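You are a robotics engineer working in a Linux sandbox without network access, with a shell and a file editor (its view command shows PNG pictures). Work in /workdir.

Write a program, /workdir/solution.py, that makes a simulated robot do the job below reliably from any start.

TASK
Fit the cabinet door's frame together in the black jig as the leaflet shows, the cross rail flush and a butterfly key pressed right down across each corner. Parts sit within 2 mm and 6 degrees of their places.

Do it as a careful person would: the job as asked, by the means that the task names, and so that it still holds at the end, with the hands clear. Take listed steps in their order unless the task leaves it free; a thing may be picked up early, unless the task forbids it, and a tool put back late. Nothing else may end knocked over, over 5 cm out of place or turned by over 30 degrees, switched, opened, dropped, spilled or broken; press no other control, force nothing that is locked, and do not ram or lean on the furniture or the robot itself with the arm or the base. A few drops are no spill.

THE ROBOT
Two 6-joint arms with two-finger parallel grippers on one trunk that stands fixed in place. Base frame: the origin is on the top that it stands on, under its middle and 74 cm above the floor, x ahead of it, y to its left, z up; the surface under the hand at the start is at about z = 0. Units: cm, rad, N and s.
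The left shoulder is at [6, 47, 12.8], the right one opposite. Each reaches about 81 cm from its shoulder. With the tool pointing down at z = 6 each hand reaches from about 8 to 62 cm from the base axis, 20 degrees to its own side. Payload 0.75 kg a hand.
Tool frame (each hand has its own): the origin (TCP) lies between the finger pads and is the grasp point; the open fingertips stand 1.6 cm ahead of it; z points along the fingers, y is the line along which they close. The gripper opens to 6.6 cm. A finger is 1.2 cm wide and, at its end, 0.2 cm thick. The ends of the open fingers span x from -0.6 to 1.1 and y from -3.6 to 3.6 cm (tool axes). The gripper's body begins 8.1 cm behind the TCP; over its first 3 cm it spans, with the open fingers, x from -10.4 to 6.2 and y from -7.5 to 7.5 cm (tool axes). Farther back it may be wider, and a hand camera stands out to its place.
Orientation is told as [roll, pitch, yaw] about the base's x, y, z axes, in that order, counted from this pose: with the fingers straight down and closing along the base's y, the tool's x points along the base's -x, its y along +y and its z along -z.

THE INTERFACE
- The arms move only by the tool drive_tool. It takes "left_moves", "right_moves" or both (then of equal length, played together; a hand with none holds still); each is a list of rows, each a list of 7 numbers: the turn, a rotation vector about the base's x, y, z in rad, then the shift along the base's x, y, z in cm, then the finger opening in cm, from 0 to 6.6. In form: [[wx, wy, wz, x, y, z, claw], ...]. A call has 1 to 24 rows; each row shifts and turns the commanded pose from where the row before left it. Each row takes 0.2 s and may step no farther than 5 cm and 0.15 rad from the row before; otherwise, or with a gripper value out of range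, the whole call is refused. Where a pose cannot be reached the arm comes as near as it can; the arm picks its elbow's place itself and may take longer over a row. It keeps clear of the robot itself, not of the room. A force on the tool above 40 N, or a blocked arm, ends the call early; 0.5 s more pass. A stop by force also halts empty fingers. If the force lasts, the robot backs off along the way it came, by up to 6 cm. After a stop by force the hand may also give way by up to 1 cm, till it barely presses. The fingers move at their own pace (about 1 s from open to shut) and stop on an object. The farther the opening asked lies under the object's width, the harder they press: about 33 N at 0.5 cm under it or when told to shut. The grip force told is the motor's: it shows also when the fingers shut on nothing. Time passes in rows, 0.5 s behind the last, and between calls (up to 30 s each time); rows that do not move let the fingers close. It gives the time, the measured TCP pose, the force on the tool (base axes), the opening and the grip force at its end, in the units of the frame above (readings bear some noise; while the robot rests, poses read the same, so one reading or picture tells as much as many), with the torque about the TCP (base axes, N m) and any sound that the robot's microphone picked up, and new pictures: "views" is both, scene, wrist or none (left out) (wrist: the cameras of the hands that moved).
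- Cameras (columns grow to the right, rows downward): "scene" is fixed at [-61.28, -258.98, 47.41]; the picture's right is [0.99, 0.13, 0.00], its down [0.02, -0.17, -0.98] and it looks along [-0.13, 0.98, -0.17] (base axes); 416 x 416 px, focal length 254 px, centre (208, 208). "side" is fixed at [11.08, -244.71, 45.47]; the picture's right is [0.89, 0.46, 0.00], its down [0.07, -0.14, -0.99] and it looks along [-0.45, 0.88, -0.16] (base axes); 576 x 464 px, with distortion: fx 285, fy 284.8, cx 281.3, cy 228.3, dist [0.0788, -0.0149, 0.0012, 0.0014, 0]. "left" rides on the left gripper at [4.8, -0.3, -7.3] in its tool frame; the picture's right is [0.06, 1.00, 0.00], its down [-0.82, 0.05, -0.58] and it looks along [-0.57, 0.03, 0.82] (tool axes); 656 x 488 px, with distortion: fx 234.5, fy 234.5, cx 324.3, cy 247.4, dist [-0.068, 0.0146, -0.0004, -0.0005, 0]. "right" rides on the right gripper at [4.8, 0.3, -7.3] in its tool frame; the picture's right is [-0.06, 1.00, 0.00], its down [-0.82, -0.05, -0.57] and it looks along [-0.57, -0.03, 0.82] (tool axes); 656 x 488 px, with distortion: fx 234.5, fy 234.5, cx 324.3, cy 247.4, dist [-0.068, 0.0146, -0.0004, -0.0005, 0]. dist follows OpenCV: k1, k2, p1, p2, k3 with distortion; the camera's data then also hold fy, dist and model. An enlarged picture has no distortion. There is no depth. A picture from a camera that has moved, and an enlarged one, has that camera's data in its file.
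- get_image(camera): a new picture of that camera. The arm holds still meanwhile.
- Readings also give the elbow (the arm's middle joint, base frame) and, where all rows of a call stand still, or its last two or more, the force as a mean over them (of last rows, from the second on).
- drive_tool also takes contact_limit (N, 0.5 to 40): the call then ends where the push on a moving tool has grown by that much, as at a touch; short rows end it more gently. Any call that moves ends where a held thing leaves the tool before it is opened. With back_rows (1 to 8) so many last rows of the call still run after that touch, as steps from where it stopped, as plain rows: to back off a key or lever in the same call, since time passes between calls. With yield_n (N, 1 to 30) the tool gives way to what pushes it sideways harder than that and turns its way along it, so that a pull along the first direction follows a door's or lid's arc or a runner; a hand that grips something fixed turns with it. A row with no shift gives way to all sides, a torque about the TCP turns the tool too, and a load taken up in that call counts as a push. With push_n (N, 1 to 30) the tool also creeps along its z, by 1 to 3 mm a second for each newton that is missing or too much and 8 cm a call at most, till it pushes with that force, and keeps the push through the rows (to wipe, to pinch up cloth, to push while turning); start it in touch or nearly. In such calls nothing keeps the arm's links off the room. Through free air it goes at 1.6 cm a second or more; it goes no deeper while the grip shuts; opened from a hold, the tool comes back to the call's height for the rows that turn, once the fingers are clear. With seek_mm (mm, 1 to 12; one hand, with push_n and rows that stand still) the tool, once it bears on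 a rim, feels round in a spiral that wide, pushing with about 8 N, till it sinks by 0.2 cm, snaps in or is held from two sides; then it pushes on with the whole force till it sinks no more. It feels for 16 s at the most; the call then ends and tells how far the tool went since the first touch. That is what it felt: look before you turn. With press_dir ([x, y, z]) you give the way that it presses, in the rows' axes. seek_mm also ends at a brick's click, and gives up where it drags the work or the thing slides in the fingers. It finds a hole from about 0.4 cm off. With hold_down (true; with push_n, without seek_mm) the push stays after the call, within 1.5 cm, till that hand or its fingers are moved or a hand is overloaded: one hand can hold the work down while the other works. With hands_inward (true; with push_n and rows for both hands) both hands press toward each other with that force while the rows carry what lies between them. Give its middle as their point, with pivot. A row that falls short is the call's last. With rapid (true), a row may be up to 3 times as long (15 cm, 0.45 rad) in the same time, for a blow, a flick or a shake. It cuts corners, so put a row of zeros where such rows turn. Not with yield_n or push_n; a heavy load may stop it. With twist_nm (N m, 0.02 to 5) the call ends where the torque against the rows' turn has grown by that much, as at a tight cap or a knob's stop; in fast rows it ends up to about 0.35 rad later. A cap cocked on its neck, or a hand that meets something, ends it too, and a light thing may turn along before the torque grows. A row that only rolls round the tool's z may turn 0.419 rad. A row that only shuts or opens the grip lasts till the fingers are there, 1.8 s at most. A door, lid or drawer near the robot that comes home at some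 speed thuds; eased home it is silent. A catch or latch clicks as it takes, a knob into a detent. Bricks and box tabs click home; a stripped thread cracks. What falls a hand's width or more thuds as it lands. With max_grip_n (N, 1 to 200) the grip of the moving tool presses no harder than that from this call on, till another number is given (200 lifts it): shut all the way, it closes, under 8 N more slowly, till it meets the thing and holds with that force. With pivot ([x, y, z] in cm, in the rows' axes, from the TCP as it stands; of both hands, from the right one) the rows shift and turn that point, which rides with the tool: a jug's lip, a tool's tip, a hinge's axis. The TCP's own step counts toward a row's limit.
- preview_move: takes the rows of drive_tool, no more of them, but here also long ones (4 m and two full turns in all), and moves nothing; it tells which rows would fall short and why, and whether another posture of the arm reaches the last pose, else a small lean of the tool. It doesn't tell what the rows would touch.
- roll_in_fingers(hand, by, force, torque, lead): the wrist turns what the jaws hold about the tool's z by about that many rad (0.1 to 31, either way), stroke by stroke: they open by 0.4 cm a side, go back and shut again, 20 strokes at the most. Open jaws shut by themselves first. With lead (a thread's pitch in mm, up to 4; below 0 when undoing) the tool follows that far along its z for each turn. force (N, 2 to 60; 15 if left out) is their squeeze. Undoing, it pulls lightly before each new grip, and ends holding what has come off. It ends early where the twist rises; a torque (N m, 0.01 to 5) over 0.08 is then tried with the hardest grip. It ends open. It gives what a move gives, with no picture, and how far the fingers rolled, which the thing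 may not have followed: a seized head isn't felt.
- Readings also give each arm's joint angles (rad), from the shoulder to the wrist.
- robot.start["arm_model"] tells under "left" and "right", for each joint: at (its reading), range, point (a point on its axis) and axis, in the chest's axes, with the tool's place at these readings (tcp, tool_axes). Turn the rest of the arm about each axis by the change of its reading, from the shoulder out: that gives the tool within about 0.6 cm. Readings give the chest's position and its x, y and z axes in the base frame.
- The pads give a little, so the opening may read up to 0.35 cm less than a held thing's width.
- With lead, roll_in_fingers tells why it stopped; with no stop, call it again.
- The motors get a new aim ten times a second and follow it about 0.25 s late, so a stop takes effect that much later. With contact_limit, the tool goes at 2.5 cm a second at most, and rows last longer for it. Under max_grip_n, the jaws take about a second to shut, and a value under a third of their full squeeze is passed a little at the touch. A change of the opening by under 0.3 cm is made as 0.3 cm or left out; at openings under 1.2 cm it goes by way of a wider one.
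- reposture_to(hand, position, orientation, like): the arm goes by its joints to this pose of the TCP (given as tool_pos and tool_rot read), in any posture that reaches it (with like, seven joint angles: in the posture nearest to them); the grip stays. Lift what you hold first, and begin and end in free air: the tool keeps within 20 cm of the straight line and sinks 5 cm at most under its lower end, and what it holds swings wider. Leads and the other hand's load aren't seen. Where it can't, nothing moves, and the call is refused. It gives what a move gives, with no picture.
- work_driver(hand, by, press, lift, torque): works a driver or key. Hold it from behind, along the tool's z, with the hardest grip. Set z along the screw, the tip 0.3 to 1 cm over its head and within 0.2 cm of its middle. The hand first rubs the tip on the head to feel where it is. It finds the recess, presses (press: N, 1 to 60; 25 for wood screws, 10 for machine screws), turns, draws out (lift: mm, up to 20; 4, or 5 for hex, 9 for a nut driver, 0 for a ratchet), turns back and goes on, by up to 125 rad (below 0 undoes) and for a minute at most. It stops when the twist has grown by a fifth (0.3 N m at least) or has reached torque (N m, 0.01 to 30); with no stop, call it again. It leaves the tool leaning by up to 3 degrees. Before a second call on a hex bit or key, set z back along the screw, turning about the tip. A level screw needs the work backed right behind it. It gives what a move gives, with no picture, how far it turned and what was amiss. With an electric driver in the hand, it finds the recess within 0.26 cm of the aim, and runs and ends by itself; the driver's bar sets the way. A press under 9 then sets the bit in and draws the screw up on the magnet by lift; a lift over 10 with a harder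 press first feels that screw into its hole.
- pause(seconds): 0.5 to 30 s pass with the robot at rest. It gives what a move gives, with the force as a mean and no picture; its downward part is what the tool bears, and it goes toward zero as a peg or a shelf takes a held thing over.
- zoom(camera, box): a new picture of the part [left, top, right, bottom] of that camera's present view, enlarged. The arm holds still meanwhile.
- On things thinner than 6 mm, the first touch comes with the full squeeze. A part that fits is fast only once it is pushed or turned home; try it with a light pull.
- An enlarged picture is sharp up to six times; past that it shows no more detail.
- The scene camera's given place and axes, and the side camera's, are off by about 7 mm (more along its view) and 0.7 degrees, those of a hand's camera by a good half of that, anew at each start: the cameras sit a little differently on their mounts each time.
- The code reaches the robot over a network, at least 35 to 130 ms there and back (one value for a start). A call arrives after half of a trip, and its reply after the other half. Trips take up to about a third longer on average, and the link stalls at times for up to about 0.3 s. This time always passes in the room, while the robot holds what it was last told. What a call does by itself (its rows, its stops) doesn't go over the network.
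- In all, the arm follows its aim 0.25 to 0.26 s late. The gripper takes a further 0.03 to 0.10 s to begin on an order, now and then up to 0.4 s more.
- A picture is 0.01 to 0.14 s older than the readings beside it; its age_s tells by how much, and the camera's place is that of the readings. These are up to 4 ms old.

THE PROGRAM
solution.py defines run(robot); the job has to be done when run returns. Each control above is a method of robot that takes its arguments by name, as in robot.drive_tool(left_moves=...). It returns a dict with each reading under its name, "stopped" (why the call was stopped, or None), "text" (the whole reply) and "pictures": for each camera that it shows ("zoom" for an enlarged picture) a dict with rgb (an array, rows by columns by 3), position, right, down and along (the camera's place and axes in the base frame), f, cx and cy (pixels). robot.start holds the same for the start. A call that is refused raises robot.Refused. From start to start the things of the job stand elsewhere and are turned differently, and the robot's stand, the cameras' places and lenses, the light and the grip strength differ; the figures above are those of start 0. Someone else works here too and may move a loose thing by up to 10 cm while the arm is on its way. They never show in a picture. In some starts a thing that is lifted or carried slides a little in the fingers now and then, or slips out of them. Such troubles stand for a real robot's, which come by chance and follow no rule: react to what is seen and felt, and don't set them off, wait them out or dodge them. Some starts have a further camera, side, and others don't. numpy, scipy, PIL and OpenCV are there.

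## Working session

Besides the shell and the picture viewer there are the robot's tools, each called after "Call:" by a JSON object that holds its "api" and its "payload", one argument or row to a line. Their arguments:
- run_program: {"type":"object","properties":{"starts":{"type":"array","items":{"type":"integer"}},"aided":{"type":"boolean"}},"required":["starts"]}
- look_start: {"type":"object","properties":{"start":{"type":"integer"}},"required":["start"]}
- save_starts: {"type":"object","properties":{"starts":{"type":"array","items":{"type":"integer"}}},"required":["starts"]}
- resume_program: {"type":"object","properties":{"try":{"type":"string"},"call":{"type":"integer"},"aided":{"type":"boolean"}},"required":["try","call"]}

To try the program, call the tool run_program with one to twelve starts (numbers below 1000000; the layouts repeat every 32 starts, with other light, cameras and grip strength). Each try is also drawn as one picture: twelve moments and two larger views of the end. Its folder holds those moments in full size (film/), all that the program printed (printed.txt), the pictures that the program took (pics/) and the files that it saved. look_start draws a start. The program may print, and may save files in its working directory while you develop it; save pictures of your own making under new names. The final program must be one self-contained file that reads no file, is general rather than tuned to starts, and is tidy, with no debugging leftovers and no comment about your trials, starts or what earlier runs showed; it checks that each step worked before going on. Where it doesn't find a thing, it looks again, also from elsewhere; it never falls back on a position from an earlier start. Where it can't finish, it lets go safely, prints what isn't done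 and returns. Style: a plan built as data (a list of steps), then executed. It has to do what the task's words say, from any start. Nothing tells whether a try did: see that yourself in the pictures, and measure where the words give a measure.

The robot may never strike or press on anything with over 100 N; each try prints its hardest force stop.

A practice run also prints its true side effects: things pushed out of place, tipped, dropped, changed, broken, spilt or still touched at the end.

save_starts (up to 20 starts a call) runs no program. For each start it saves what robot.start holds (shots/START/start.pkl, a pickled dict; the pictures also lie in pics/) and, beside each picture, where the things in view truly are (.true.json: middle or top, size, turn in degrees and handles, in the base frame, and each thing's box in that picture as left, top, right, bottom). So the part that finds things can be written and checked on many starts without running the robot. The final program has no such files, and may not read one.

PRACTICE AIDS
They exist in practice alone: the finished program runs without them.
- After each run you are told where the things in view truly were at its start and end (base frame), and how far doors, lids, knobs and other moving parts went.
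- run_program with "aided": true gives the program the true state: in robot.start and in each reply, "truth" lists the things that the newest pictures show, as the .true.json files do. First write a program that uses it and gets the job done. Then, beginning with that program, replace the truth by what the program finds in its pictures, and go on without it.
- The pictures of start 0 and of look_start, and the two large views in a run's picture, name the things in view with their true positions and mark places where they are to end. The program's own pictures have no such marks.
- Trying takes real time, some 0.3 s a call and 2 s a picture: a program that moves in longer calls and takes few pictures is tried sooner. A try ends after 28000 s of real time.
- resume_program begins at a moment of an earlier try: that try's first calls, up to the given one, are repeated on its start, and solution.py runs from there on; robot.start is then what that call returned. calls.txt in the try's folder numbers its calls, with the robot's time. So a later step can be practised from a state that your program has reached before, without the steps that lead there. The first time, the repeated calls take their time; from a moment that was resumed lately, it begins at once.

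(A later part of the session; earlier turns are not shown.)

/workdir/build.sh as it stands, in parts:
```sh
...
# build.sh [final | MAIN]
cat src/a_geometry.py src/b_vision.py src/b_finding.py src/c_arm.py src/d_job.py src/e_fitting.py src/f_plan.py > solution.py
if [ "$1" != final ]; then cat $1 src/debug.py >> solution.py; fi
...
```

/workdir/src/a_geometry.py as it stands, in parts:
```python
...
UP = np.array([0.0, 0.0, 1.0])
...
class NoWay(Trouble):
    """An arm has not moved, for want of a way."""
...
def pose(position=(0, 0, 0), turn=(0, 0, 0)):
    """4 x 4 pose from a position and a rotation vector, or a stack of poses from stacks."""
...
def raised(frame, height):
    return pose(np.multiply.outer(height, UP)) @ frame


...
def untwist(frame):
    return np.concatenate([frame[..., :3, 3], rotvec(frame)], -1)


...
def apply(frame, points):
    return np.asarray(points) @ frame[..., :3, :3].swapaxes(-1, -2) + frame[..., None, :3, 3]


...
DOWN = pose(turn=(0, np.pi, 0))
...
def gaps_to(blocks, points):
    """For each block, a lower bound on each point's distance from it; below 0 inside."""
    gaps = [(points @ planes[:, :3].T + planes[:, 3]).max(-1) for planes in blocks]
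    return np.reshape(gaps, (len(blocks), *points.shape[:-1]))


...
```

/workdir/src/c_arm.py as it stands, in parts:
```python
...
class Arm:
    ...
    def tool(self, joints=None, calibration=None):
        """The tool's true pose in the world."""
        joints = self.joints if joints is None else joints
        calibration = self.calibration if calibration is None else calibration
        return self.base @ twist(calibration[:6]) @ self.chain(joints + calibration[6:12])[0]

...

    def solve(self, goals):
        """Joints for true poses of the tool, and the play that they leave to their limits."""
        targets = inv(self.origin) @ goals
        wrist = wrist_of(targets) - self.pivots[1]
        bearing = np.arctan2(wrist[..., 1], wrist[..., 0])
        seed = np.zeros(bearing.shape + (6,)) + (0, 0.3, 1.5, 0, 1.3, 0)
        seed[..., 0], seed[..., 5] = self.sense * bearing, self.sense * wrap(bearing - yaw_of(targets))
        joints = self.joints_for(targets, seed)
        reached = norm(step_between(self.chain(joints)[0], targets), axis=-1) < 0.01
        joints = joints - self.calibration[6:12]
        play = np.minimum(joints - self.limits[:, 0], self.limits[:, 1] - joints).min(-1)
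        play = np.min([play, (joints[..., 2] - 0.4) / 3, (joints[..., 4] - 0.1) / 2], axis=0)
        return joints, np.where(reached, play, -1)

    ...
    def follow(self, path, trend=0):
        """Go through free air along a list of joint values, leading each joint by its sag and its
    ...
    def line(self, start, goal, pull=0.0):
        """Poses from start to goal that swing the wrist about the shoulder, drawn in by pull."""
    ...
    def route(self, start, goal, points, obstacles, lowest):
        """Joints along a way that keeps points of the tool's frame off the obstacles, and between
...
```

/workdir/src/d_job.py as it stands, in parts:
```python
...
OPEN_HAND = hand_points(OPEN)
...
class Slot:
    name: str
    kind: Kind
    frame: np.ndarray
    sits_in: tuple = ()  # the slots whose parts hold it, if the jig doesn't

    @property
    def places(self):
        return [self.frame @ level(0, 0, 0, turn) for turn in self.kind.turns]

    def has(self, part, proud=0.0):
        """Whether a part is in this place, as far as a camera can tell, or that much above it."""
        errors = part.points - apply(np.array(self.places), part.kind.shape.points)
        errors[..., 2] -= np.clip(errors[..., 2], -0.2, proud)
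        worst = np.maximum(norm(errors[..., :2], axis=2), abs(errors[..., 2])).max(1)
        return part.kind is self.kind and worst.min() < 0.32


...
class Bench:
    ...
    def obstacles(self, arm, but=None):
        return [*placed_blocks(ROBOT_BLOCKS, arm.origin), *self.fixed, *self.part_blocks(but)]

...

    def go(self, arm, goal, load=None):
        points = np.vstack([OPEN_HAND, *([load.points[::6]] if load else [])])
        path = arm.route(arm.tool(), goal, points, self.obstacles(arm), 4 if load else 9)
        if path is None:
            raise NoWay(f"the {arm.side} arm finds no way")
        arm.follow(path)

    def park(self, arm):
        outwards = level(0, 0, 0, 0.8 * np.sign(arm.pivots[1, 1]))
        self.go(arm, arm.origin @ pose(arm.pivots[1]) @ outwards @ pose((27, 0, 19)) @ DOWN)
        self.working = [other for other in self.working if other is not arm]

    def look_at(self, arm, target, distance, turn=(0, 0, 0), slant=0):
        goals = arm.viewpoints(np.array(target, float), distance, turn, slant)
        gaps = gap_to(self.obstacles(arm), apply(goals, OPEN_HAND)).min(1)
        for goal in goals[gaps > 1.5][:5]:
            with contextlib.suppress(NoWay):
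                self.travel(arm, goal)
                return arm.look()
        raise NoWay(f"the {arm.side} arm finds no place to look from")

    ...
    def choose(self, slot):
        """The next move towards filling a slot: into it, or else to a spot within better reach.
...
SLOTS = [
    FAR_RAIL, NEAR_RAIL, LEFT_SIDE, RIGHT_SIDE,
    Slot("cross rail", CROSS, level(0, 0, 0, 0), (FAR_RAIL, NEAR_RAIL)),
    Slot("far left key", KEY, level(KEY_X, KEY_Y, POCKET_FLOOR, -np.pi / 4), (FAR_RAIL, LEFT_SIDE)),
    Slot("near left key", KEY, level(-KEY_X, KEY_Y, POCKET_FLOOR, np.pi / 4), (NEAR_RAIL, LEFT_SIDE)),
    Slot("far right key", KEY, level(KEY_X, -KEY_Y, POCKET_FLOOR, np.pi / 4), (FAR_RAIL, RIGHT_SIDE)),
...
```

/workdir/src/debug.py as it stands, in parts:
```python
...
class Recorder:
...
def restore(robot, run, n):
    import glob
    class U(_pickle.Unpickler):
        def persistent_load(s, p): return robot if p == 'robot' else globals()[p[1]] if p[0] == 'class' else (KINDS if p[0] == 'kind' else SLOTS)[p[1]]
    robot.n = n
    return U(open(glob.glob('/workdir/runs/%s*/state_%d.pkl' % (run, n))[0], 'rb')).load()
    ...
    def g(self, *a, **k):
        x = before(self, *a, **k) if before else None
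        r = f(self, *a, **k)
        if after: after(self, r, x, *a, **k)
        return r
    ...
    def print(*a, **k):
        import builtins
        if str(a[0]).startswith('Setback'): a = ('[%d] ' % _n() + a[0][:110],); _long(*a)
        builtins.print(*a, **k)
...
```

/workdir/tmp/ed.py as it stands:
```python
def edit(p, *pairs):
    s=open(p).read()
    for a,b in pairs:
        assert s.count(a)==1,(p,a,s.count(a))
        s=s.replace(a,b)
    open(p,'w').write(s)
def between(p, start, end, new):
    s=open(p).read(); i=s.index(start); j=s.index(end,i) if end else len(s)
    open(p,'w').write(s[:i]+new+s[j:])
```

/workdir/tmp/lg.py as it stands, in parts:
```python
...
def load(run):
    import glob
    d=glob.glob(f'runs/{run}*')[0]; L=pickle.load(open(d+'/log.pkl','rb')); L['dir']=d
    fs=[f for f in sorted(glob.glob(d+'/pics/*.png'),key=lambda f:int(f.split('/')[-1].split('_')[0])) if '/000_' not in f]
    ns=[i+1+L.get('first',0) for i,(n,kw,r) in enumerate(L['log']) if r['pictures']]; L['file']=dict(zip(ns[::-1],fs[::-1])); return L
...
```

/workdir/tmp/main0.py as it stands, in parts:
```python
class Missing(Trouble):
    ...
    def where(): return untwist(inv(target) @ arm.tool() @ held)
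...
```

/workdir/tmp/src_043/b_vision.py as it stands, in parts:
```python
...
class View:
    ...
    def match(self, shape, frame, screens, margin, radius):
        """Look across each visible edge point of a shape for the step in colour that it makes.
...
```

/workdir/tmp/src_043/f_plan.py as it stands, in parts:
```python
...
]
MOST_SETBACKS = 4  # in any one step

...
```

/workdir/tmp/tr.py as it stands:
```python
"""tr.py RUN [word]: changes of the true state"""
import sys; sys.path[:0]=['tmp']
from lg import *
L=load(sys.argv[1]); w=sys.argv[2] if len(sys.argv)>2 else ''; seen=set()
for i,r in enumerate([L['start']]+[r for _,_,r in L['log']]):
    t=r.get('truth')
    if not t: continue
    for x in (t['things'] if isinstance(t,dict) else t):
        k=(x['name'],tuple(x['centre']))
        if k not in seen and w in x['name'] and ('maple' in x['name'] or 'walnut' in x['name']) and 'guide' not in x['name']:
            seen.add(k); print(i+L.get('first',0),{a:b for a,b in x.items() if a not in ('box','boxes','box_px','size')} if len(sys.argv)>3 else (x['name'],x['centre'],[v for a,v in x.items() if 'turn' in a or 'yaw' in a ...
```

Call:
{"api": "run_program", "payload": {
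  "starts": [7,15,16,17,18,19],
  "aided": true
}}

```text
start 7: the program ran to its end; ended at 1001 s after 697 calls; force stops 0; side effects: none; picture: runs/047_start7/film.png
truly, at the start (base frame, cm): long maple rail middle [29.2, 19.5, 0.9], turned -1.0 degrees; long maple rail middle [25.2, 28.2, 0.9], turned 170.0 degrees; short maple side middle [18.5, -22.6, 0.9], turned 87.0 degrees; short maple side middle [58.7, -40.2, 0.9], turned -95.0 degrees; walnut cross rail middle [49.9, 34.9, 0.9], turned -171.0 degrees; walnut butterfly key middle [19.3, -46.2, 1.0], turned 51.0 degrees; walnut butterfly key middle [24.4, -38.5, 1.0], turned 96.0 degrees; walnut butterfly key middle [36.2, -35.8, 1.0], turned 139.0 degrees; walnut butterfly key middle [35.9, -30.2, 1.0], turned 161.0 degrees; cabinet door leaflet middle [60.7, -4.8, 13.3], turned -90.0 degrees
truly, at the end (base frame, cm): long maple rail middle [28.5, -5.0, 2.4], turned -90.0 degrees; long maple rail middle [43.5, -5.0, 2.4], turned 90.0 degrees; short maple side middle [36.0, 6.0, 2.4], turned 180.0 degrees; short maple side middle [36.0, -16.0, 2.4], turned 0.0 degrees; walnut cross rail middle [36.0, -4.9, 2.4], turned -180.0 degrees; walnut butterfly key middle [28.7, -15.8, 3.1], turned -45.0 degrees; walnut butterfly key middle [43.3, 5.8, 3.1], turned 135.0 degrees; walnut butterfly key middle [28.6, 5.8, 3.1], turned -135.0 degrees; worn sanding sleeve middle [38.0, 61.0, 12.4], turned -90.0 degrees; blue scrap tray middle [34.0, 83.5, 1.8], turned -90.0 degrees; new sanding sleeve middle [31.0, 43.5, 3.8], turned -90.0 degrees; maple guide bar middle [29.5, -87.0, 0.9], turned 0.0 degrees
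[71] survey llsscbbbb tall 2 cal [6, 6]
l9/0 l10/0 l9/0 s10/0 s15/0 s16/0 c9/0 c12/0 b11/0 b8/0 b7/0 b11/0 b12/0 b10/0 The frame is fitted together.
calls 697 real 517 s, cpu 77 s

start 15: the program ran to its end; ended at 980 s after 664 calls; force stops 0; side effects: none; picture: runs/047_start15/film.png
truly, at the start (base frame, cm): long maple rail middle [30.3, 23.4, 0.9], turned 1.0 degrees; long maple rail middle [27.2, 31.5, 0.9], turned 1.0 degrees; short maple side middle [31.8, -22.1, 0.9], turned 6.0 degrees; short maple side middle [37.3, -31.7, 0.9], turned -179.0 degrees; walnut cross rail middle [39.4, 42.6, 0.9], turned 148.0 degrees; walnut butterfly key middle [30.0, -45.9, 1.0], turned -102.0 degrees; walnut butterfly key middle [28.3, -40.2, 1.0], turned 142.0 degrees; cabinet door leaflet middle [57.4, 0.0, 13.3], turned -90.0 degrees; new sanding sleeve middle [26.0, 48.5, 3.8], turned -90.0 degrees
truly, at the end (base frame, cm): long maple rail middle [38.5, 0.1, 2.4], turned 90.0 degrees; long maple rail middle [23.5, 0.0, 2.4], turned -90.0 degrees; short maple side middle [31.0, -11.0, 2.4], turned 0.0 degrees; short maple side middle [31.0, 11.0, 2.4], turned -180.0 degrees; walnut cross rail middle [31.0, 0.1, 2.4], turned -179.0 degrees; walnut butterfly key middle [23.6, -10.8, 3.1], turned 135.0 degrees; walnut butterfly key middle [23.6, 10.8, 3.1], turned -135.0 degrees; walnut butterfly key middle [38.3, 10.9, 3.1], turned -45.0 degrees; spindle knob middle [33.0, 66.0, 18.7], turned -90.0 degrees; clamping washer middle [33.0, 66.0, 17.0], turned -90.0 degrees; worn sanding sleeve middle [33.0, 66.0, 12.4], turned -90.0 degrees; new sanding sleeve middle [26.0, 48.5, 3.8], turned -90.0 degrees; maple guide bar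 middle [24.5, -82.0, 0.9], turned 0.0 degrees; blue scrap tray middle [29.0, 88.5, 1.8], turned -90.0 degrees; sanding machine leaflet middle [57.4, 87.5, 13.3], turned -90.0 degrees
[71] survey llsscbbbb tall 2 cal [6, 6]
l12/0 l7/0 s10/0 s16/0 s12/0 c10/0 b9/0 b10/1 b11/0 b9/0 b9/0 b8/0 b8/1 The frame is fitted together.
calls 664 real 511 s, cpu 74 s

start 16: the program ran to its end; ended at 849 s after 597 calls; force stops 0; side effects: none; picture: runs/047_start16/film.png
truly, at the start (base frame, cm): long maple rail middle [30.5, 20.4, 0.9], turned 0.0 degrees; long maple rail middle [27.0, 27.1, 0.9], turned 2.0 degrees; short maple side middle [13.9, -7.2, 0.9], turned -83.0 degrees; short maple side middle [3.2, -27.5, 0.9], turned -23.0 degrees; walnut cross rail middle [26.7, 41.4, 0.9], turned -171.0 degrees; walnut butterfly key middle [37.1, -25.3, 1.0], turned -66.0 degrees; walnut butterfly key middle [42.0, -32.9, 1.0], turned -44.0 degrees; walnut butterfly key middle [37.0, -41.0, 1.0], turned -162.0 degrees; cabinet door leaflet middle [55.8, -5.0, 13.3], turned -92.0 degrees; new sanding sleeve middle [26.0, 48.5, 3.8], turned -90.0 degrees
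truly, at the end (base frame, cm): long maple rail middle [23.5, 0.1, 2.4], turned -90.0 degrees; long maple rail middle [38.5, 0.1, 2.4], turned 90.0 degrees; short maple side middle [31.0, 11.0, 2.4], turned -180.0 degrees; short maple side middle [31.1, -11.0, 2.4], turned 0.0 degrees; walnut cross rail middle [31.0, 0.1, 2.4], turned 0.0 degrees; walnut butterfly key middle [23.8, -10.8, 3.1], turned -45.0 degrees; walnut butterfly key middle [38.4, -10.7, 3.1], turned 47.0 degrees; walnut butterfly key middle [23.7, 10.9, 3.1], turned 45.0 degrees; walnut butterfly key middle [38.3, 10.9, 3.1], turned 135.0 degrees; worn sanding sleeve middle [33.0, 66.0, 12.4], turned -90.0 degrees; new sanding sleeve middle [26.0, 48.5, 3.8], turned -90.0 degrees; maple guide bar middle [24.5, -82.0, 0.9], turned 0.0 degrees; blue scrap tray middle [29.0, 88.5, 1.8], turned -90.0 degrees
[72] survey llsscbbbb tall 2 cal [6, 6]
l12/0 l10/2 s15/0 s13/1 c11/0 b11/0 b8/0 b12/0 b10/1 b12/0 b8/0 The frame is fitted together.
calls 597 real 435 s, cpu 38 s

start 17: the program ran to its end; ended at 1466 s after 938 calls; force stops 0; side effects: none; picture: runs/047_start17/film.png
truly, at the start (base frame, cm): long maple rail middle [34.5, 15.6, 0.9], turned -1.0 degrees; long maple rail middle [35.7, 26.0, 0.9], turned -10.0 degrees; short maple side middle [38.1, -26.5, 0.9], turned -2.0 degrees; short maple side middle [37.0, -32.9, 0.9], turned 2.0 degrees; walnut cross rail middle [42.3, 40.2, 0.9], turned 98.0 degrees; walnut butterfly key middle [19.9, -45.3, 1.0], turned -15.0 degrees; walnut butterfly key middle [33.3, -39.5, 1.0], turned 38.0 degrees; walnut butterfly key middle [49.9, -35.2, 1.0], turned -57.0 degrees; cabinet door leaflet middle [61.5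, -2.8, 13.3], turned -89.0 degrees; new sanding sleeve middle [31.0, 43.5, 3.8], turned -90.0 degrees
truly, at the end (base frame, cm): long maple rail middle [43.5, -5.0, 2.4], turned 90.0 degrees; long maple rail middle [28.5, -5.0, 2.4], turned -90.0 degrees; short maple side middle [36.0, -16.0, 2.4], turned 0.0 degrees; short maple side middle [36.0, 6.0, 2.4], turned -180.0 degrees; walnut cross rail middle [36.0, -5.0, 2.4], turned 0.0 degrees; walnut butterfly key middle [28.7, -15.8, 3.1], turned -45.0 degrees; walnut butterfly key middle [43.3, 5.9, 3.1], turned -44.0 degrees; walnut butterfly key middle [28.7, 5.8, 3.1], turned 45.0 degrees; spindle knob middle [38.0, 61.0, 18.7], turned -90.0 degrees; clamping washer middle [38.0, 61.0, 17.0], turned -90.0 degrees; worn sanding sleeve middle [38.0, 61.0, 12.4], turned -90.0 degrees; blue scrap tray middle [34.0, 83.5, 1.8], turned -90.0 degrees; new sanding sleeve middle [31.0, 43.5, 3.8], turned -90.0 degrees; maple guide bar middle [29.5, -87.0, 0.9], turned 0.0 degrees
[71] survey llsscbbbb tall 2 cal [6, 6]
l9/0 [127] Setback in 'fit the far rail': the right arm was stopped (stopped in row 5 (right hand): the held thing left t
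[176] survey llsscbbbb tall 2 cal [6, 8]
l10/1 l7/0 s11/0 [300] Setback in 'fit the left side': the short side is no longer where it was
[340] survey sscbbbb tall 2 cal [8, 10]
s12/1 s13/0 [445] Setback in 'fit the cross rail': the left arm was stopped (stopped in row 6 (left hand): the held thing left t
[491] survey cbbbb tall 2 cal [10, 12]
c11/0 [545] Setback in 'fit the cross rail': the right arm was stopped (stopped in row 5 (right hand): the held thing left
[593] survey cbbbb tall 2 cal [10, 14]
[593] Setback in 'fit the cross rail': the right arm finds no way
[636] survey cbbbb tall 2 cal [10, 14]
c11/3 b5/0 b6/0 b9/0 b11/0 b10/1 The frame is fitted together.
calls 938 real 804 s, cpu 141 s

start 18: the program ran to its end; ended at 874 s after 593 calls; force stops 0; side effects: none; picture: runs/047_start18/film.png
truly, at the start (base frame, cm): long maple rail middle [33.5, 20.7, 0.9], turned 8.0 degrees; long maple rail middle [35.3, 31.2, 0.9], turned 0.0 degrees; short maple side middle [13.3, -7.7, 0.9], turned 96.0 degrees; short maple side middle [30.1, -21.7, 0.9], turned 162.0 degrees; walnut cross rail middle [35.4, 40.9, 0.9], turned 12.0 degrees; walnut butterfly key middle [30.1, -39.5, 1.0], turned -109.0 degrees; walnut butterfly key middle [55.1, -25.9, 1.0], turned -23.0 degrees; cabinet door leaflet middle [61.8, -0.3, 13.3], turned -89.0 degrees; new sanding sleeve middle [31.0, 48.5, 3.8], turned -90.0 degrees
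truly, at the end (base frame, cm): long maple rail middle [43.5, 0.0, 2.4], turned 90.0 degrees; long maple rail middle [28.5, 0.0, 2.4], turned -90.0 degrees; short maple side middle [36.1, 11.0, 2.4], turned -180.0 degrees; short maple side middle [36.0, -11.0, 2.4], turned 0.0 degrees; walnut cross rail middle [36.0, 0.0, 2.4], turned -180.0 degrees; walnut butterfly key middle [28.7, 10.8, 3.1], turned 45.0 degrees; walnut butterfly key middle [28.6, -10.8, 3.1], turned 135.0 degrees; walnut butterfly key middle [43.3, 10.8, 3.1], turned 135.0 degrees; walnut butterfly key middle [43.3, -10.8, 3.1], turned -135.0 degrees; worn sanding sleeve middle [38.0, 66.0, 12.4], turned -90.0 degrees; new sanding sleeve middle [31.0, 48.5, 3.8], turned -90.0 degrees; maple guide bar middle [29.5, -82.0, 0.9], turned 0.0 degrees; blue scrap tray middle [34.0, 88.5, 1.8], turned -90.0 degrees
[72] survey llsscbbbb tall 2 cal [6, 6]
l8/0 l8/0 s13/0 s17/1 c15/1 b10/0 b9/0 b12/0 b9/0 b7/0 b10/0 The frame is fitted together.
calls 593 real 424 s, cpu 38 s

start 19: the program ran to its end; ended at 981 s after 673 calls; force stops 0; side effects: none; picture: runs/047_start19/film.png
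truly, at the start (base frame, cm): long maple rail middle [36.5, 10.2, 0.9], turned -9.0 degrees; long maple rail middle [53.4, 21.1, 0.9], turned 179.0 degrees; short maple side middle [16.2, -22.9, 0.9], turned 101.0 degrees; short maple side middle [39.9, -33.2, 0.9], turned -33.0 degrees; walnut cross rail middle [25.5, 28.1, 0.9], turned 3.0 degrees; walnut butterfly key middle [8.9, -30.3, 1.0], turned 179.0 degrees; walnut butterfly key middle [23.8, -42.2, 1.0], turned -91.0 degrees; walnut butterfly key middle [34.1, -56.8, 1.0], turned 129.0 degrees; walnut butterfly key middle [52.8, -37.7, 1.0], turned 7.0 degrees; cabinet door leaflet middle [62.4, -10.0, 13.3], turned -90.0 degrees; new sanding sleeve middle [31.0, 38.5, 3.8], turned -90.0 degrees
truly, at the end (base frame, cm): long maple rail middle [43.5, -9.9, 2.4], turned 90.0 degrees; long maple rail middle [28.5, -10.0, 2.4], turned -90.0 degrees; short maple side middle [36.0, -21.0, 2.4], turned 0.0 degrees; short maple side middle [36.0, 1.0, 2.4], turned -180.0 degrees; walnut cross rail middle [36.0, -10.0, 2.4], turned 0.0 degrees; walnut butterfly key middle [28.7, -20.9, 3.1], turned 135.0 degrees; walnut butterfly key middle [28.7, 0.8, 3.1], turned -136.0 degrees; walnut butterfly key middle [43.3, 0.8, 3.1], turned -45.0 degrees; walnut butterfly key middle [43.3, -20.8, 3.1], turned 46.0 degrees; worn sanding sleeve middle [38.0, 56.0, 12.4], turned -90.0 degrees; blue scrap tray middle [34.0, 78.5, 1.8], turned -90.0 degrees; new sanding sleeve middle [31.0, 38.5, 3.8], turned -90.0 degrees; maple guide bar middle [29.5, -92.0, 0.9], turned 0.0 degrees
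[71] survey llsscbbbb tall 3 cal [6, 6]
l9/0 l11/1 l10/0 l11/0 s12/0 s21/2 c8/0 c13/0 b7/0 b7/0 b8/2 [568] Setback in 'fit the near right key': the butterfly key is no longer where it was
[612] survey b tall 2 cal [6, 22]
b7/0 The frame is fitted together.
calls 673 real 503 s, cpu 48 s
```

```bash
cd /workdir && grep -v checkpoint runs/047_start17/long.txt | cut -c1-200 | grep -v "confirm.*True" | sed -n 8,85p; python tmp/tr.py 047_start17 cross | cut -c1-100 | awk 'NR%1==0' | head -60
```

```text
[108] far rail right span 4.0 cost 0.4 lean 0.15 spot -1.3 
  [113] locate R1.00/245 -0.19 -0.21 0.11 -0.00
  [119] locate R0.99/247 0.00 -0.01 -0.03 -0.00
  [127] STOPPED stopped in row 5 (right hand): the held thing left the tool; the commanded pose is now the measured one
[127] Setback in 'fit the far rail': the right arm was stopped (stopped in row 5 (right hand): the held thing left t
  [176] entered long rail R0.27/245 R0.32/292 R0.36/324 0.05 0.05 1.45 0.08 0.02 0.04 False
  [176] entered long rail R0.24/488 R0.15/639 R0.28/700 0.12 -0.04 1.06 0.06 -0.01 -0.01 False
  [176] search long rail -21 5 4 cpu 9 -21.3 4.8 -1.5 t0.03 | 0.2 31.1 -1.4 t0.00
[176] survey llsscbbbb tall 2 cal [6, 8]
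[176] far rail right span 4.0 cost 1.6 lean 0.15 spot -1.3 
  [179] locate R1.00/236 -0.13 0.07 0.04 0.00
  [185] locate R1.00/228 -0.05 -0.03 0.01 -0.00
  [194] load w 3.93 R0.98/187 R0.98/187 R0.98/187 R0.98/187 -0.030 -0.077 -0.061 0.005 0.001 -0.001
  [196] load w 3.93 R0.83/187 R0.83/187 R0.83/187 R0.83/187 0.003 -0.005 0.028 0.002 -0.002 -0.000
  [196] gauge J0.87/39 0.023 0.137 -0.029 -0.000 -0.001 0.002
  [208] settle True n 10 wig 1 -0.8,1.6,12.5(2) -0.2,-0.9,12.9(2) 0.2,-0.4,12.6(2) 0.5,-0.9,10.2(2) -0.4,0.9,6.8(1) -0.2,0.7,6.5(3) -0.8,0.1,3.5(4) -1.3,-0.5,0.7*(3) -5 -1 2 F -0 -2 3
[215] near rail left span 4.0 cost 0.4 lean 0.15 spot -1.3 
  [220] locate R1.00/242 0.04 -0.11 0.03 0.00
  [226] locate R1.00/225 0.01 0.05 -0.04 0.00
  [235] load w 3.93 R0.96/186 R0.96/186 R0.96/186 R0.96/186 0.140 -0.031 0.095 -0.003 0.007 -0.000
  [239] load w 3.93 R0.94/190 R0.95/190 R0.95/190 R0.95/190 -0.082 -0.006 -0.569 -0.002 0.072 -0.010
  [239] gauge J0.88/26 -0.070 -0.015 0.070 -0.001 0.001 -0.000
  [248] settle True n 7 wig 0 0.4,-0.3,15.8(1) 0.4,-0.4,13.9(0) 1.5,-0.1,11.7(1) 0.8,0.7,8.4(1) 0.7,1.1,6.3(2) 1.9,1.1,2.6(1) 2.2,1.2,0.6(2) 10 -15 1 F 2 -0 3
[256] left side right span 4.0 cost 1.0 lean 0.00 spot 0.0 RELAY -21 5 -2
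  [262] locate S1.00/205 -0.03 -0.00 -0.11 0.00
  [268] locate S1.00/190 -0.02 -0.01 0.01 0.00
  [276] load w 3.89 S1.00/142 S1.00/142 S1.00/142 S0.48/143 0.049 -0.092 -0.020 0.005 0.004 -0.000
  [278] load w 3.89 S0.97/142 S0.97/142 S0.98/142 S0.97/142 0.001 0.010 -0.013 0.002 0.001 -0.000
  [291] settle True n 11 wig 0 1.4,0.7,8.8(0) 1.2,0.7,8.5(-0) -1.8,-1.0,7.0(0) -0.2,0.6,6.7(-1) -0.1,0.9,4.2(-0) 1.8,1.2,3.4(0) -0.3,-0.1,1.4(1) 0.3,0.2,0.7(3) -4 3 2 F 0 -1 5
[294] left side left span 4.0 cost 0.0 lean 0.00 spot 0.0 
[300] Setback in 'fit the left side': the short side is no longer where it was
[340] survey sscbbbb tall 2 cal [8, 10]
[340] left side left span 4.0 cost 0.2 lean 0.00 spot 0.0 
  [344] locate S1.00/201 -0.01 -0.02 -0.01 0.00
  [350] locate S1.00/194 -0.01 -0.03 -0.02 -0.00
  [359] load w 3.89 S0.70/148 S0.70/148 S0.70/148 S0.70/148 0.037 0.029 0.080 0.002 -0.002 0.000
  [363] load w 3.89 S0.80/148 S0.80/148 S0.80/148 S0.80/148 0.001 0.003 0.008 0.001 0.002 -0.001
  [363] gauge J0.86/44 0.040 0.123 -0.004 -0.002 -0.001 0.002
  [377] settle True n 12 wig 1 -1.7,1.1,13.6(0) 0.1,-0.5,12.2(-1) -1.6,1.0,12.0(1) -0.6,0.6,10.4(1) 0.0,-0.0,7.6(3) -0.3,0.2,7.1(4) -0.3,-0.2,2.3*(0) -0.1,-0.3,1.6(3) 34 -24 -1 F 4 -3 6
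[385] right side right span 4.0 cost 0.0 lean 0.00 spot 0.0 
  [389] locate S1.00/206 -0.00 0.10 -0.09 0.00
  [395] locate S1.00/196 0.01 0.02 0.00 0.00
  [404] load w 3.89 S0.98/147 S0.98/147 S0.98/147 S0.98/147 0.100 0.084 -0.011 -0.001 0.002 0.001
  [406] load w 3.89 S0.94/147 S0.94/147 S0.94/147 S0.65/142 -0.001 -0.002 -0.000 -0.000 -0.000 -0.000
  [406] gauge J0.90/40 -0.110 0.034 -0.016 -0.000 0.000 0.001
  [421] settle True n 13 wig 0 0.2,-0.9,12.2(-1) 0.2,-0.1,12.2(0) 0.0,0.0,11.5(2) -0.3,-0.1,7.9(0) -0.1,0.2,7.2(3) 0.4,0.3,5.6(3) 0.3,-0.3,1.3(0) 0.2,0.1,0.0(3) 26 15 -2 F 4 2 6
[428] cross rail left span 2.6 cost 1.2 lean 0.15 spot 0.0 RELAY -21 5 -2
  [432] locate C0.94/261 -0.02 -0.11 0.06 -0.00
  [438] locate C0.96/257 -0.02 -0.04 -0.03 -0.00
  [445] STOPPED stopped in row 6 (left hand): the held thing left the tool; the commanded pose is now the measured one
[445] Setback in 'fit the cross rail': the left arm was stopped (stopped in row 6 (left hand): the held thing left t
  [491] entered cross rail C0.00/0 C0.00/0 C0.00/0 0.00 0.00 0.00 0.00 0.00 0.00 False
  [491] search cross rail 5 45 4 cpu 7 4.5 44.2 -1.4 t0.04
[491] survey cbbbb tall 2 cal [10, 12]
[491] cross rail left span 2.6 cost 1.3 lean 0.15 spot 0.0 RELAY -21 5 -2
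  [494] locate C0.92/259 -0.01 0.01 -0.17 0.00
  [500] locate C0.93/254 0.05 0.02 0.02 -0.00
  [509] load w 2.48 C0.93/179 C0.94/176 C0.67/176 C0.70/171 -0.177 0.019 0.195 -0.006 0.000 0.001
  [511] load w 2.48 C0.88/178 C0.84/174 C0.89/175 C0.53/176 -0.022 -0.013 0.013 0.001 0.004 -0.003
  [524] settle True n 11 wig 0 -1.0,-0.6,9.3(0) -0.3,1.1,7.0(-0) 0.6,1.4,5.7(0) 0.6,1.4,5.6(-0) -0.1,-0.1,5.1(-1) -0.3,-0.7,4.5(-1) -0.3,-0.9,3.4(0) -0.1,-1.3,1.2(2) -3 -9 -2 F 0 -1 4
[527] cross rail right span 2.6 cost 0.0 lean 0.00 spot 0.0 
  [532] locate C0.80/265 0.04 0.04 -0.39 -0.00
  [538] locate C0.79/256 -0.19 -0.01 0.15 -0.00
  [545] STOPPED stopped in row 5 (right hand): the held thing left the tool; the commanded pose is now the measured one
[545] Setback in 'fit the cross rail': the right arm was stopped (stopped in row 5 (right hand): the held thing left
  [593] entered cross rail C0.55/11 C0.31/16 C0.33/18 -0.00 -0.00 -0.00 0.00 -0.00 -0.00 False
  [593] search cross rail -22 5 4 cpu 9 -21.4 5.2 -1.6 t0.01
[593] survey cbbbb tall 2 cal [10, 14]
[593] cross rail right span 2.6 cost 0.2 lean 0.15 spot 0.0 
[593] Setback in 'fit the cross rail': the right arm finds no way
[636] survey cbbbb tall 2 cal [10, 14]
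[636] cross rail right span 2.6 cost 0.2 lean 0.15 spot 0.0 
  [639] locate C0.92/263 -0.12 -0.03 0.02 -0.00
  [645] locate C0.82/257 -0.06 0.02 -0.02 -0.00
  [653] load w 2.48 C0.82/162 C0.81/159 C0.81/160 C0.61/165 -0.065 0.097 -0.017 0.003 0.003 0.007
  [655] load w 2.48 C0.88/163 C0.86/160 C0.87/160 C0.66/154 -0.009 0.018 -0.004 0.008 0.004 -0.001
  [655] gauge J0.84/94 R1.00/77 R1.00/5 0.195 0.058 0.011 0.000 0.000 0.006
  [668] settle True n 11 wig 3 0.5,-0.3,14.5(1) 0.2,-0.5,10.5(0) -0.1,-1.2,9.1(2) 0.0,-1.4,8.7(3) -0.1,-1.7,8.5(5) 0.1,-1.7,8.3*(6) 0.3,-1.5,8.2*(7) 1.0,0.6,-0.8*(2) -4 -22 -1 F 5 6 7
0 ('walnut cross rail', [42.3, 40.2, 0.9], [98.0, 0])
444 ('walnut cross rail', [42.2, 40.2, 0.9], [97.0, 0])
445 ('walnut cross rail', [40.6, 39.3, 0.9], [110.0, 0])
508 ('walnut cross rail', [40.8, 39.3, 6.7], [110.0, 1])
510 ('walnut cross rail', [14.7, 0.0, 6.7], [0.0, 0])
512 ('walnut cross rail', [14.7, 0.1, 5.1], [0.0, 0])
513 ('walnut cross rail', [14.6, 0.1, 3.4], [0.0, 0])
514 ('walnut cross rail', [14.5, -0.3, 2.9], [0.0, 1])
515 ('walnut cross rail', [14.6, -0.1, 2.5], [0.0, 0])
516 ('walnut cross rail', [14.5, -0.1, 2.1], [0.0, 0])
517 ('walnut cross rail', [14.4, -0.1, 1.8], [0.0, 0])
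518 ('walnut cross rail', [14.5, 0.0, 1.5], [0.0, 1])
519 ('walnut cross rail', [14.6, 0.0, 1.4], [0.0, 1])
521 ('walnut cross rail', [14.5, -0.1, 1.4], [0.0, 1])
522 ('walnut cross rail', [14.5, -0.2, 1.3], [0.0, 1])
523 ('walnut cross rail', [14.5, -0.2, 1.2], [0.0, 1])
524 ('walnut cross rail', [14.5, -0.2, 1.0], [0.0, 1])
525 ('walnut cross rail', [14.4, -0.2, 1.0], [0.0, 0])
526 ('walnut cross rail', [14.4, -0.2, 0.9], [0.0, 0])
544 ('walnut cross rail', [14.4, 0.0, 0.9], [0.0, 0])
545 ('walnut cross rail', [14.6, 0.1, 0.9], [0.0, 0])
651 ('walnut cross rail', [14.6, 0.4, 0.9], [1.0, 0])
652 ('walnut cross rail', [14.5, 0.4, 6.5], [1.0, 0])
653 ('walnut cross rail', [14.5, 0.4, 6.6], [1.0, 0])
654 ('walnut cross rail', [36.1, -4.9, 6.4], [0.0, 1])
656 ('walnut cross rail', [35.9, -4.9, 5.6], [0.0, 1])
657 ('walnut cross rail', [36.0, -4.8, 5.0], [0.0, 1])
658 ('walnut cross rail', [36.0, -4.9, 4.7], [0.0, 1])
659 ('walnut cross rail', [36.0, -4.9, 4.2], [0.0, 1])
660 ('walnut cross rail', [36.2, -4.7, 4.1], [1.0, 0])
661 ('walnut cross rail', [36.0, -4.8, 3.9], [1.0, 0])
662 ('walnut cross rail', [36.0, -4.8, 3.5], [1.0, 1])
663 ('walnut cross rail', [36.0, -4.7, 3.3], [1.0, 0])
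668 ('walnut cross rail', [36.0, -5.0, 2.4], [1.0, 1])
669 ('walnut cross rail', [36.0, -4.9, 2.6], [1.0, 1])
670 ('walnut cross rail', [36.0, -4.9, 2.4], [1.0, 0])
```

```bash
cd /workdir && ls runs/047_start17/ | grep state | tr '\n' ' '; cat tmp/lg.py | head -40; cat > tmp/r1.py <<'EOF'
import sys; sys.path[:0]=['tmp']
from lg import *; import solution as S
class R: pass
j=S.restore(R(),'047_start17',593)
m=j.choose(S.SLOTS[4]); arm=m.arm
print(arm.side, [a.side for a in j.working], S.untwist(arm.tool()@S.DOWN), arm.joints)
goal=S.raised(m.part.frame,1.85+3)@m.grasp
print(S.untwist(goal@S.DOWN), arm.solve(goal), arm.solve(arm.tool()))
obs=j.obstacles(arm); pts=S.OPEN_HAND
ends=np.array([arm.tool(),goal]); g=S.gaps_to(obs,S.apply(ends,pts)).min(2); print(g[g.min(1)<2], np.where(g.min(1)<2))
margins=np.minimum(0.8,g.min(1)-.1); bottoms=S.apply(ends,pts)[...,2].min(1); print(bottoms)
import itertools
for h,p in itertools.product((9,4,10,22),(0,6,-6,12,-12,20)):
    st=[ends[0],*S.raised(ends,np.maximum(h-bottoms,0)),goal]
    legs=[arm.line(a,b,q) for a,b,q in zip(st,st[1:],(0,p,0)) if q or not np.allclose(a,b)]
    fr=np.vstack(legs); gg=S.gaps_to(obs,S.apply(fr,pts)).min((1,2))-margins
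    print(h,p,gg.argmin(),gg.min().round(2),arm.solve(fr)[1].min().round(2))
EOF
python tmp/r1.py
```

```text
state_127.pkl state_171.pkl state_176.pkl state_196.pkl state_215.pkl state_239.pkl state_256.pkl state_300.pkl state_340.pkl state_363.pkl state_385.pkl state_406.pkl state_428.pkl state_445.pkl state_486.pkl state_491.pkl state_545.pkl state_588.pkl state_593.pkl state_636.pkl state_655.pkl state_689.pkl state_709.pkl state_71.pkl state_738.pkl state_758.pkl state_785.pkl state_808.pkl state_838.pkl state_896.pkl import pickle,sys,numpy as np
sys.path.insert(0,'.')
from PIL import Image
np.set_printoptions(precision=3,suppress=True,linewidth=200)
def load(run):
    import glob
    d=glob.glob(f'runs/{run}*')[0]; L=pickle.load(open(d+'/log.pkl','rb')); L['dir']=d
    fs=[f for f in sorted(glob.glob(d+'/pics/*.png'),key=lambda f:int(f.split('/')[-1].split('_')[0])) if '/000_' not in f]
    ns=[i+1+L.get('first',0) for i,(n,kw,r) in enumerate(L['log']) if r['pictures']]; L['file']=dict(zip(ns[::-1],fs[::-1])); return L
def mont(ims,cols,out,sc=1):
    w=int(max(i.shape[1] for i in ims)*sc); h=int(max(i.shape[0] for i in ims)*sc)
    W=Image.new('RGB',(w*cols,h*((len(ims)+cols-1)//cols)))
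    for k,i in enumerate(ims):
        I=Image.fromarray(i); W.paste(I.resize((int(I.width*sc),int(I.height*sc)),Image.LANCZOS),((k%cols)*w,(k//cols)*h))
    W.save(out)
def thaw(S,L,d):
    v=S.View.__new__(S.View); import cv2
    v.rgb=np.array(Image.open(L['file'][d['n']]).convert('RGB'))
    m=d['meta']; v.image=cv2.GaussianBlur(v.rgb.astype(np.float32),(0,0),.7); v.focal=m['f']; v.centre=np.array([m['cx'],m['cy']])-.5
    v.distortion=m.get('dist',np.zeros(5)); v.width=d['width']; v.tool=d['tool']; v.camera=d['camera']; v.eye=v.camera[:3,3]; v.joints=d['joints']; v.n=d['n']; v.cam=d['cam']; v.meta=m; v.arm=type('A',(),dict(side=d['side']))
    return v
def truths(L):
    th={}
    for r in [L['start']]+[r for _,_,r in L['log']]:
        t=r.get('truth')
        if not t: continue
        for x in (t['things'] if isinstance(t,dict) and 'things' in t else t): th[(x['name'],tuple(x['centre']))]=x
    return list(th.values())
def draw(S,v,shape,frame,screens=(),im=None,col=(0,255,0)):
    import cv2
    im=v.rgb.copy() if im is None else im
    p,a,f,_=shape.edges_from(S.apply(S.inv(frame),v.eye)[0]); P=S.apply(frame,p[f]); P=P[v.shows(P,screens)]
    for u in v.project(P): cv2.circle(im,tuple(np.round(u*16).astype(int)),12,col,-1,cv2.LINE_AA,4)
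    return im
right ['right'] [-24.074 -12.124  18.74    0.745  -0.325   0.568] [ 1.339 -0.649  2.426  0.183  0.517  0.647]
[-21.569   5.144   5.378  -0.226   0.013  -3.131] (array([ 1.339,  0.503,  1.394,  0.188,  1.217, -1.853]), array(0.331)) (array([ 1.339, -0.649,  2.426,  0.183,  0.517,  0.647]), array(0.208))
[[5.949 0.883]] (array([0]),)
[15.301  3.637]
9 0 0 -2.42 0.21
9 6 0 -2.75 0.22
9 -6 0 -1.7 0.21
9 12 0 -2.2 0.22
9 -12 0 -1.63 0.21
9 20 4 -2.98 0.22
4 0 0 -2.41 0.21
4 6 0 -2.75 0.21
4 -6 0 -1.7 0.21
4 12 0 -2.2 0.22
4 -12 0 -1.64 0.21
4 20 4 -3.88 0.22
10 0 0 -2.42 0.21
10 6 0 -2.75 0.22
10 -6 0 -1.7 0.21
10 12 0 -2.21 0.22
10 -12 0 -1.63 0.21
10 20 4 -2.98 0.22
22 0 0 -2.42 0.13
22 6 0 -2.75 0.13
22 -6 0 -1.71 0.13
22 12 0 -2.21 0.13
22 -12 0 -1.59 0.11
22 20 0 -2.02 0.13
```

```bash
cd /workdir && python - <<'EOF'
import glob,re
for f in sorted(glob.glob('runs/04*/long.txt')):
    k=0;first=False
    for l in open(f):
        if re.match(r'\[\d+\] .* cost',l): k+=1; first=True; nm=l.split(']')[1].split(' cost')[0]
        if ' load w' in l:
            v=list(map(float,l.split()[-6:]))
            if abs(v[2])>0.25 or abs(v[3])>0.06 or abs(v[4])>0.04: print(f.split('/')[1],k,nm[:28],'lift' if first else 'carry',v)
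            first=False
        if 'STOPPED' in l and 'held' in l: print(f.split('/')[1],k,nm[:28],'OUT')
EOF
```

```text
040_start3 5  right side right carry [-0.042, -0.006, -0.534, -0.003, 0.006, 0.0]
040_start3 7  far left key right carry [0.0, -0.026, -0.608, -0.001, -0.0, 0.005]
040_start4 6  far left key right carry [-0.001, 0.122, -0.013, 0.067, 0.0, -0.005]
040_start5 7  far left key right lift [0.114, 0.265, 0.201, 0.118, 0.003, -0.002]
040_start5 7  far left key right carry [-0.003, -0.238, -0.02, -0.133, 0.001, -0.0]
040_start6 6  cross rail left lift [-0.016, 0.095, 0.301, -0.008, 0.023, -0.001]
040_start8 8  far left key right lift [0.017, -0.082, -0.317, 0.054, 0.001, 0.01]
040_start8 8  far left key right carry [-0.026, -0.152, 0.107, -0.063, -0.001, -0.006]
040_start8 9  near left key right lift [-0.011, -0.088, -0.179, -0.1, -0.0, -0.001]
040_start8 9  near left key right carry [-0.003, 0.256, 0.026, 0.123, 0.0, 0.002]
043_start10 6  cross rail left lift [0.015, 0.068, 0.257, -0.003, -0.024, -0.001]
043_start11 8  near left key right lift [0.009, -0.182, -0.022, -0.088, -0.001, 0.004]
043_start11 10  near right key right lift [-0.001, 0.225, 0.301, -0.013, -0.002, -0.003]
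043_start13 2  near rail left carry [0.091, -0.015, -0.768, -0.0, -0.099, 0.007]
043_start13 6  cross rail left lift [-0.046, -0.06, 0.28, 0.002, -0.033, 0.002]
043_start13 7  far left key right lift [-0.022, 0.018, -0.411, -0.069, 0.0, -0.004]
043_start13 9  far left key right carry [-0.005, 0.085, 0.295, 0.126, 0.001, 0.003]
043_start14 6  far left key right carry [-0.02, -0.274, -0.003, -0.124, -0.001, -0.001]
043_start14 10  near right key right lift [0.167, 0.064, 0.41, 0.011, 0.003, 0.001]
043_start9 2  near rail left carry [0.086, 0.006, -0.563, -0.002, -0.06, -0.001]
043_start9 4  left side left carry [-0.003, 0.003, -0.308, -0.0, -0.002, -0.002]
043_start9 7  far left key right carry [-0.015, -0.146, -0.1, -0.08, -0.002, -0.003]
043_start9 11  near left key right lift [0.006, -0.129, 0.173, -0.089, 0.002, -0.017]
043_start9 12  far right key left lift [0.094, 0.245, -0.096, 0.098, 0.002, 0.002]
043_start9 13  far right key left carry [0.087, 0.015, 0.35, 0.022, 0.001, -0.012]
046_start13 2  near rail left skew 0.0 spa carry [0.055, -0.011, -0.563, -0.0, -0.066, 0.003]
046_start2 2  near rail right skew 0.0 sp carry [-0.023, 0.01, -0.292, 0.002, 0.029, -0.001]
046_start2 4  right side right skew 0.0 s carry [0.001, -0.023, -0.38, -0.002, -0.003, 0.001]
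046_start2 5  cross rail left skew 0.0 sp OUT
046_start7 6  right side right skew 0.0 s lift [-0.015, -0.012, 0.308, -0.002, -0.015, -0.001]
046_start9 4  left side left skew 0.0 spa OUT
046_start9 7  cross rail left skew 0.0 sp carry [-0.055, -0.009, -0.146, 0.001, 0.042, -0.001]
046_start9 12  far right key right skew 0. lift [0.019, 0.213, -0.407, 0.001, -0.003, -0.003]
047_start15 12  near right key right span 3 lift [0.116, -0.134, -0.046, 0.0, -0.051, -0.002]
047_start15 13  near right key right span 3 lift [0.052, 0.028, 0.313, -0.01, -0.004, -0.001]
047_start16 2  near rail left span 4.0 carry [0.046, 0.008, -0.372, -0.003, -0.035, 0.002]
047_start17 2  far rail right span 4.0 OUT
047_start17 4  near rail left span 4.0 carry [-0.082, -0.006, -0.569, -0.002, 0.072, -0.01]
047_start17 9  cross rail left span 2.6 OUT
047_start17 11  cross rail right span 2.6 OUT
047_start17 17  near right key right span 1 carry [0.127, 0.013, 0.059, 0.038, -0.081, 0.001]
047_start18 3  left side left span 4.0 lift [-0.216, 0.08, 0.256, -0.003, 0.018, 0.004]
047_start18 10  far right key right span 3. lift [-0.05, -0.093, 0.135, 0.077, -0.0, 0.003]
047_start19 11  far right key right span 3. lift [-0.093, 0.039, 0.28, 0.001, 0.001, 0.001]
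047_start7 13  near right key right span 3 lift [0.193, -0.05, 0.127, -0.035, -0.093, 0.008]
047_start7 13  near right key right span 3 carry [0.104, -0.045, 0.079, -0.03, -0.045, 0.006]
```

```bash
cd /workdir && cat > tmp/e48.py <<'EOF'
import sys; sys.path[:0]=['tmp']
from ed import *
between('src/d_job.py','    def go(self','    def look_at(','''    def go(self, arm, goal, load=None):
        """Go directly, or else by way of the arm's resting pose."""
        points = np.vstack([OPEN_HAND, *([load.points[::6]] if load else [])])
        for stops in ([arm.tool(), goal], [arm.tool(), arm.rest, goal]):
            paths = [arm.route(start, end, points, self.obstacles(arm), 4 if load else 9)
                     for start, end in zip(stops, stops[1:])]
            if all(path is not None for path in paths):
                return arm.follow(np.vstack(paths))
        raise NoWay(f"the {arm.side} arm finds no way")

    def park(self, arm):
        self.go(arm, arm.rest)
        self.working = [other for other in self.working if other is not arm]

''')
edit('src/c_arm.py',('''    def solve(self, goals):''','''    @property
    def rest(self):
        """A pose of the tool that is high up and out of the other arm's way."""
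        outwards = pose(self.pivots[1], 0.8 * np.sign(self.pivots[1, 1]) * UP)
        return self.origin @ outwards @ pose((27, 0, 19)) @ DOWN

    def solve(self, goals):'''))
edit('src/f_plan.py',('MOST_SETBACKS = 4','MOST_SETBACKS = 6'))
EOF
python tmp/e48.py && ./build.sh && cat >> tmp/r1.py <<'EOF'
arm.follow=lambda p: print(len(p))
j.go(arm,goal)
EOF
python tmp/r1.py | tail -1
```

```text
71
```

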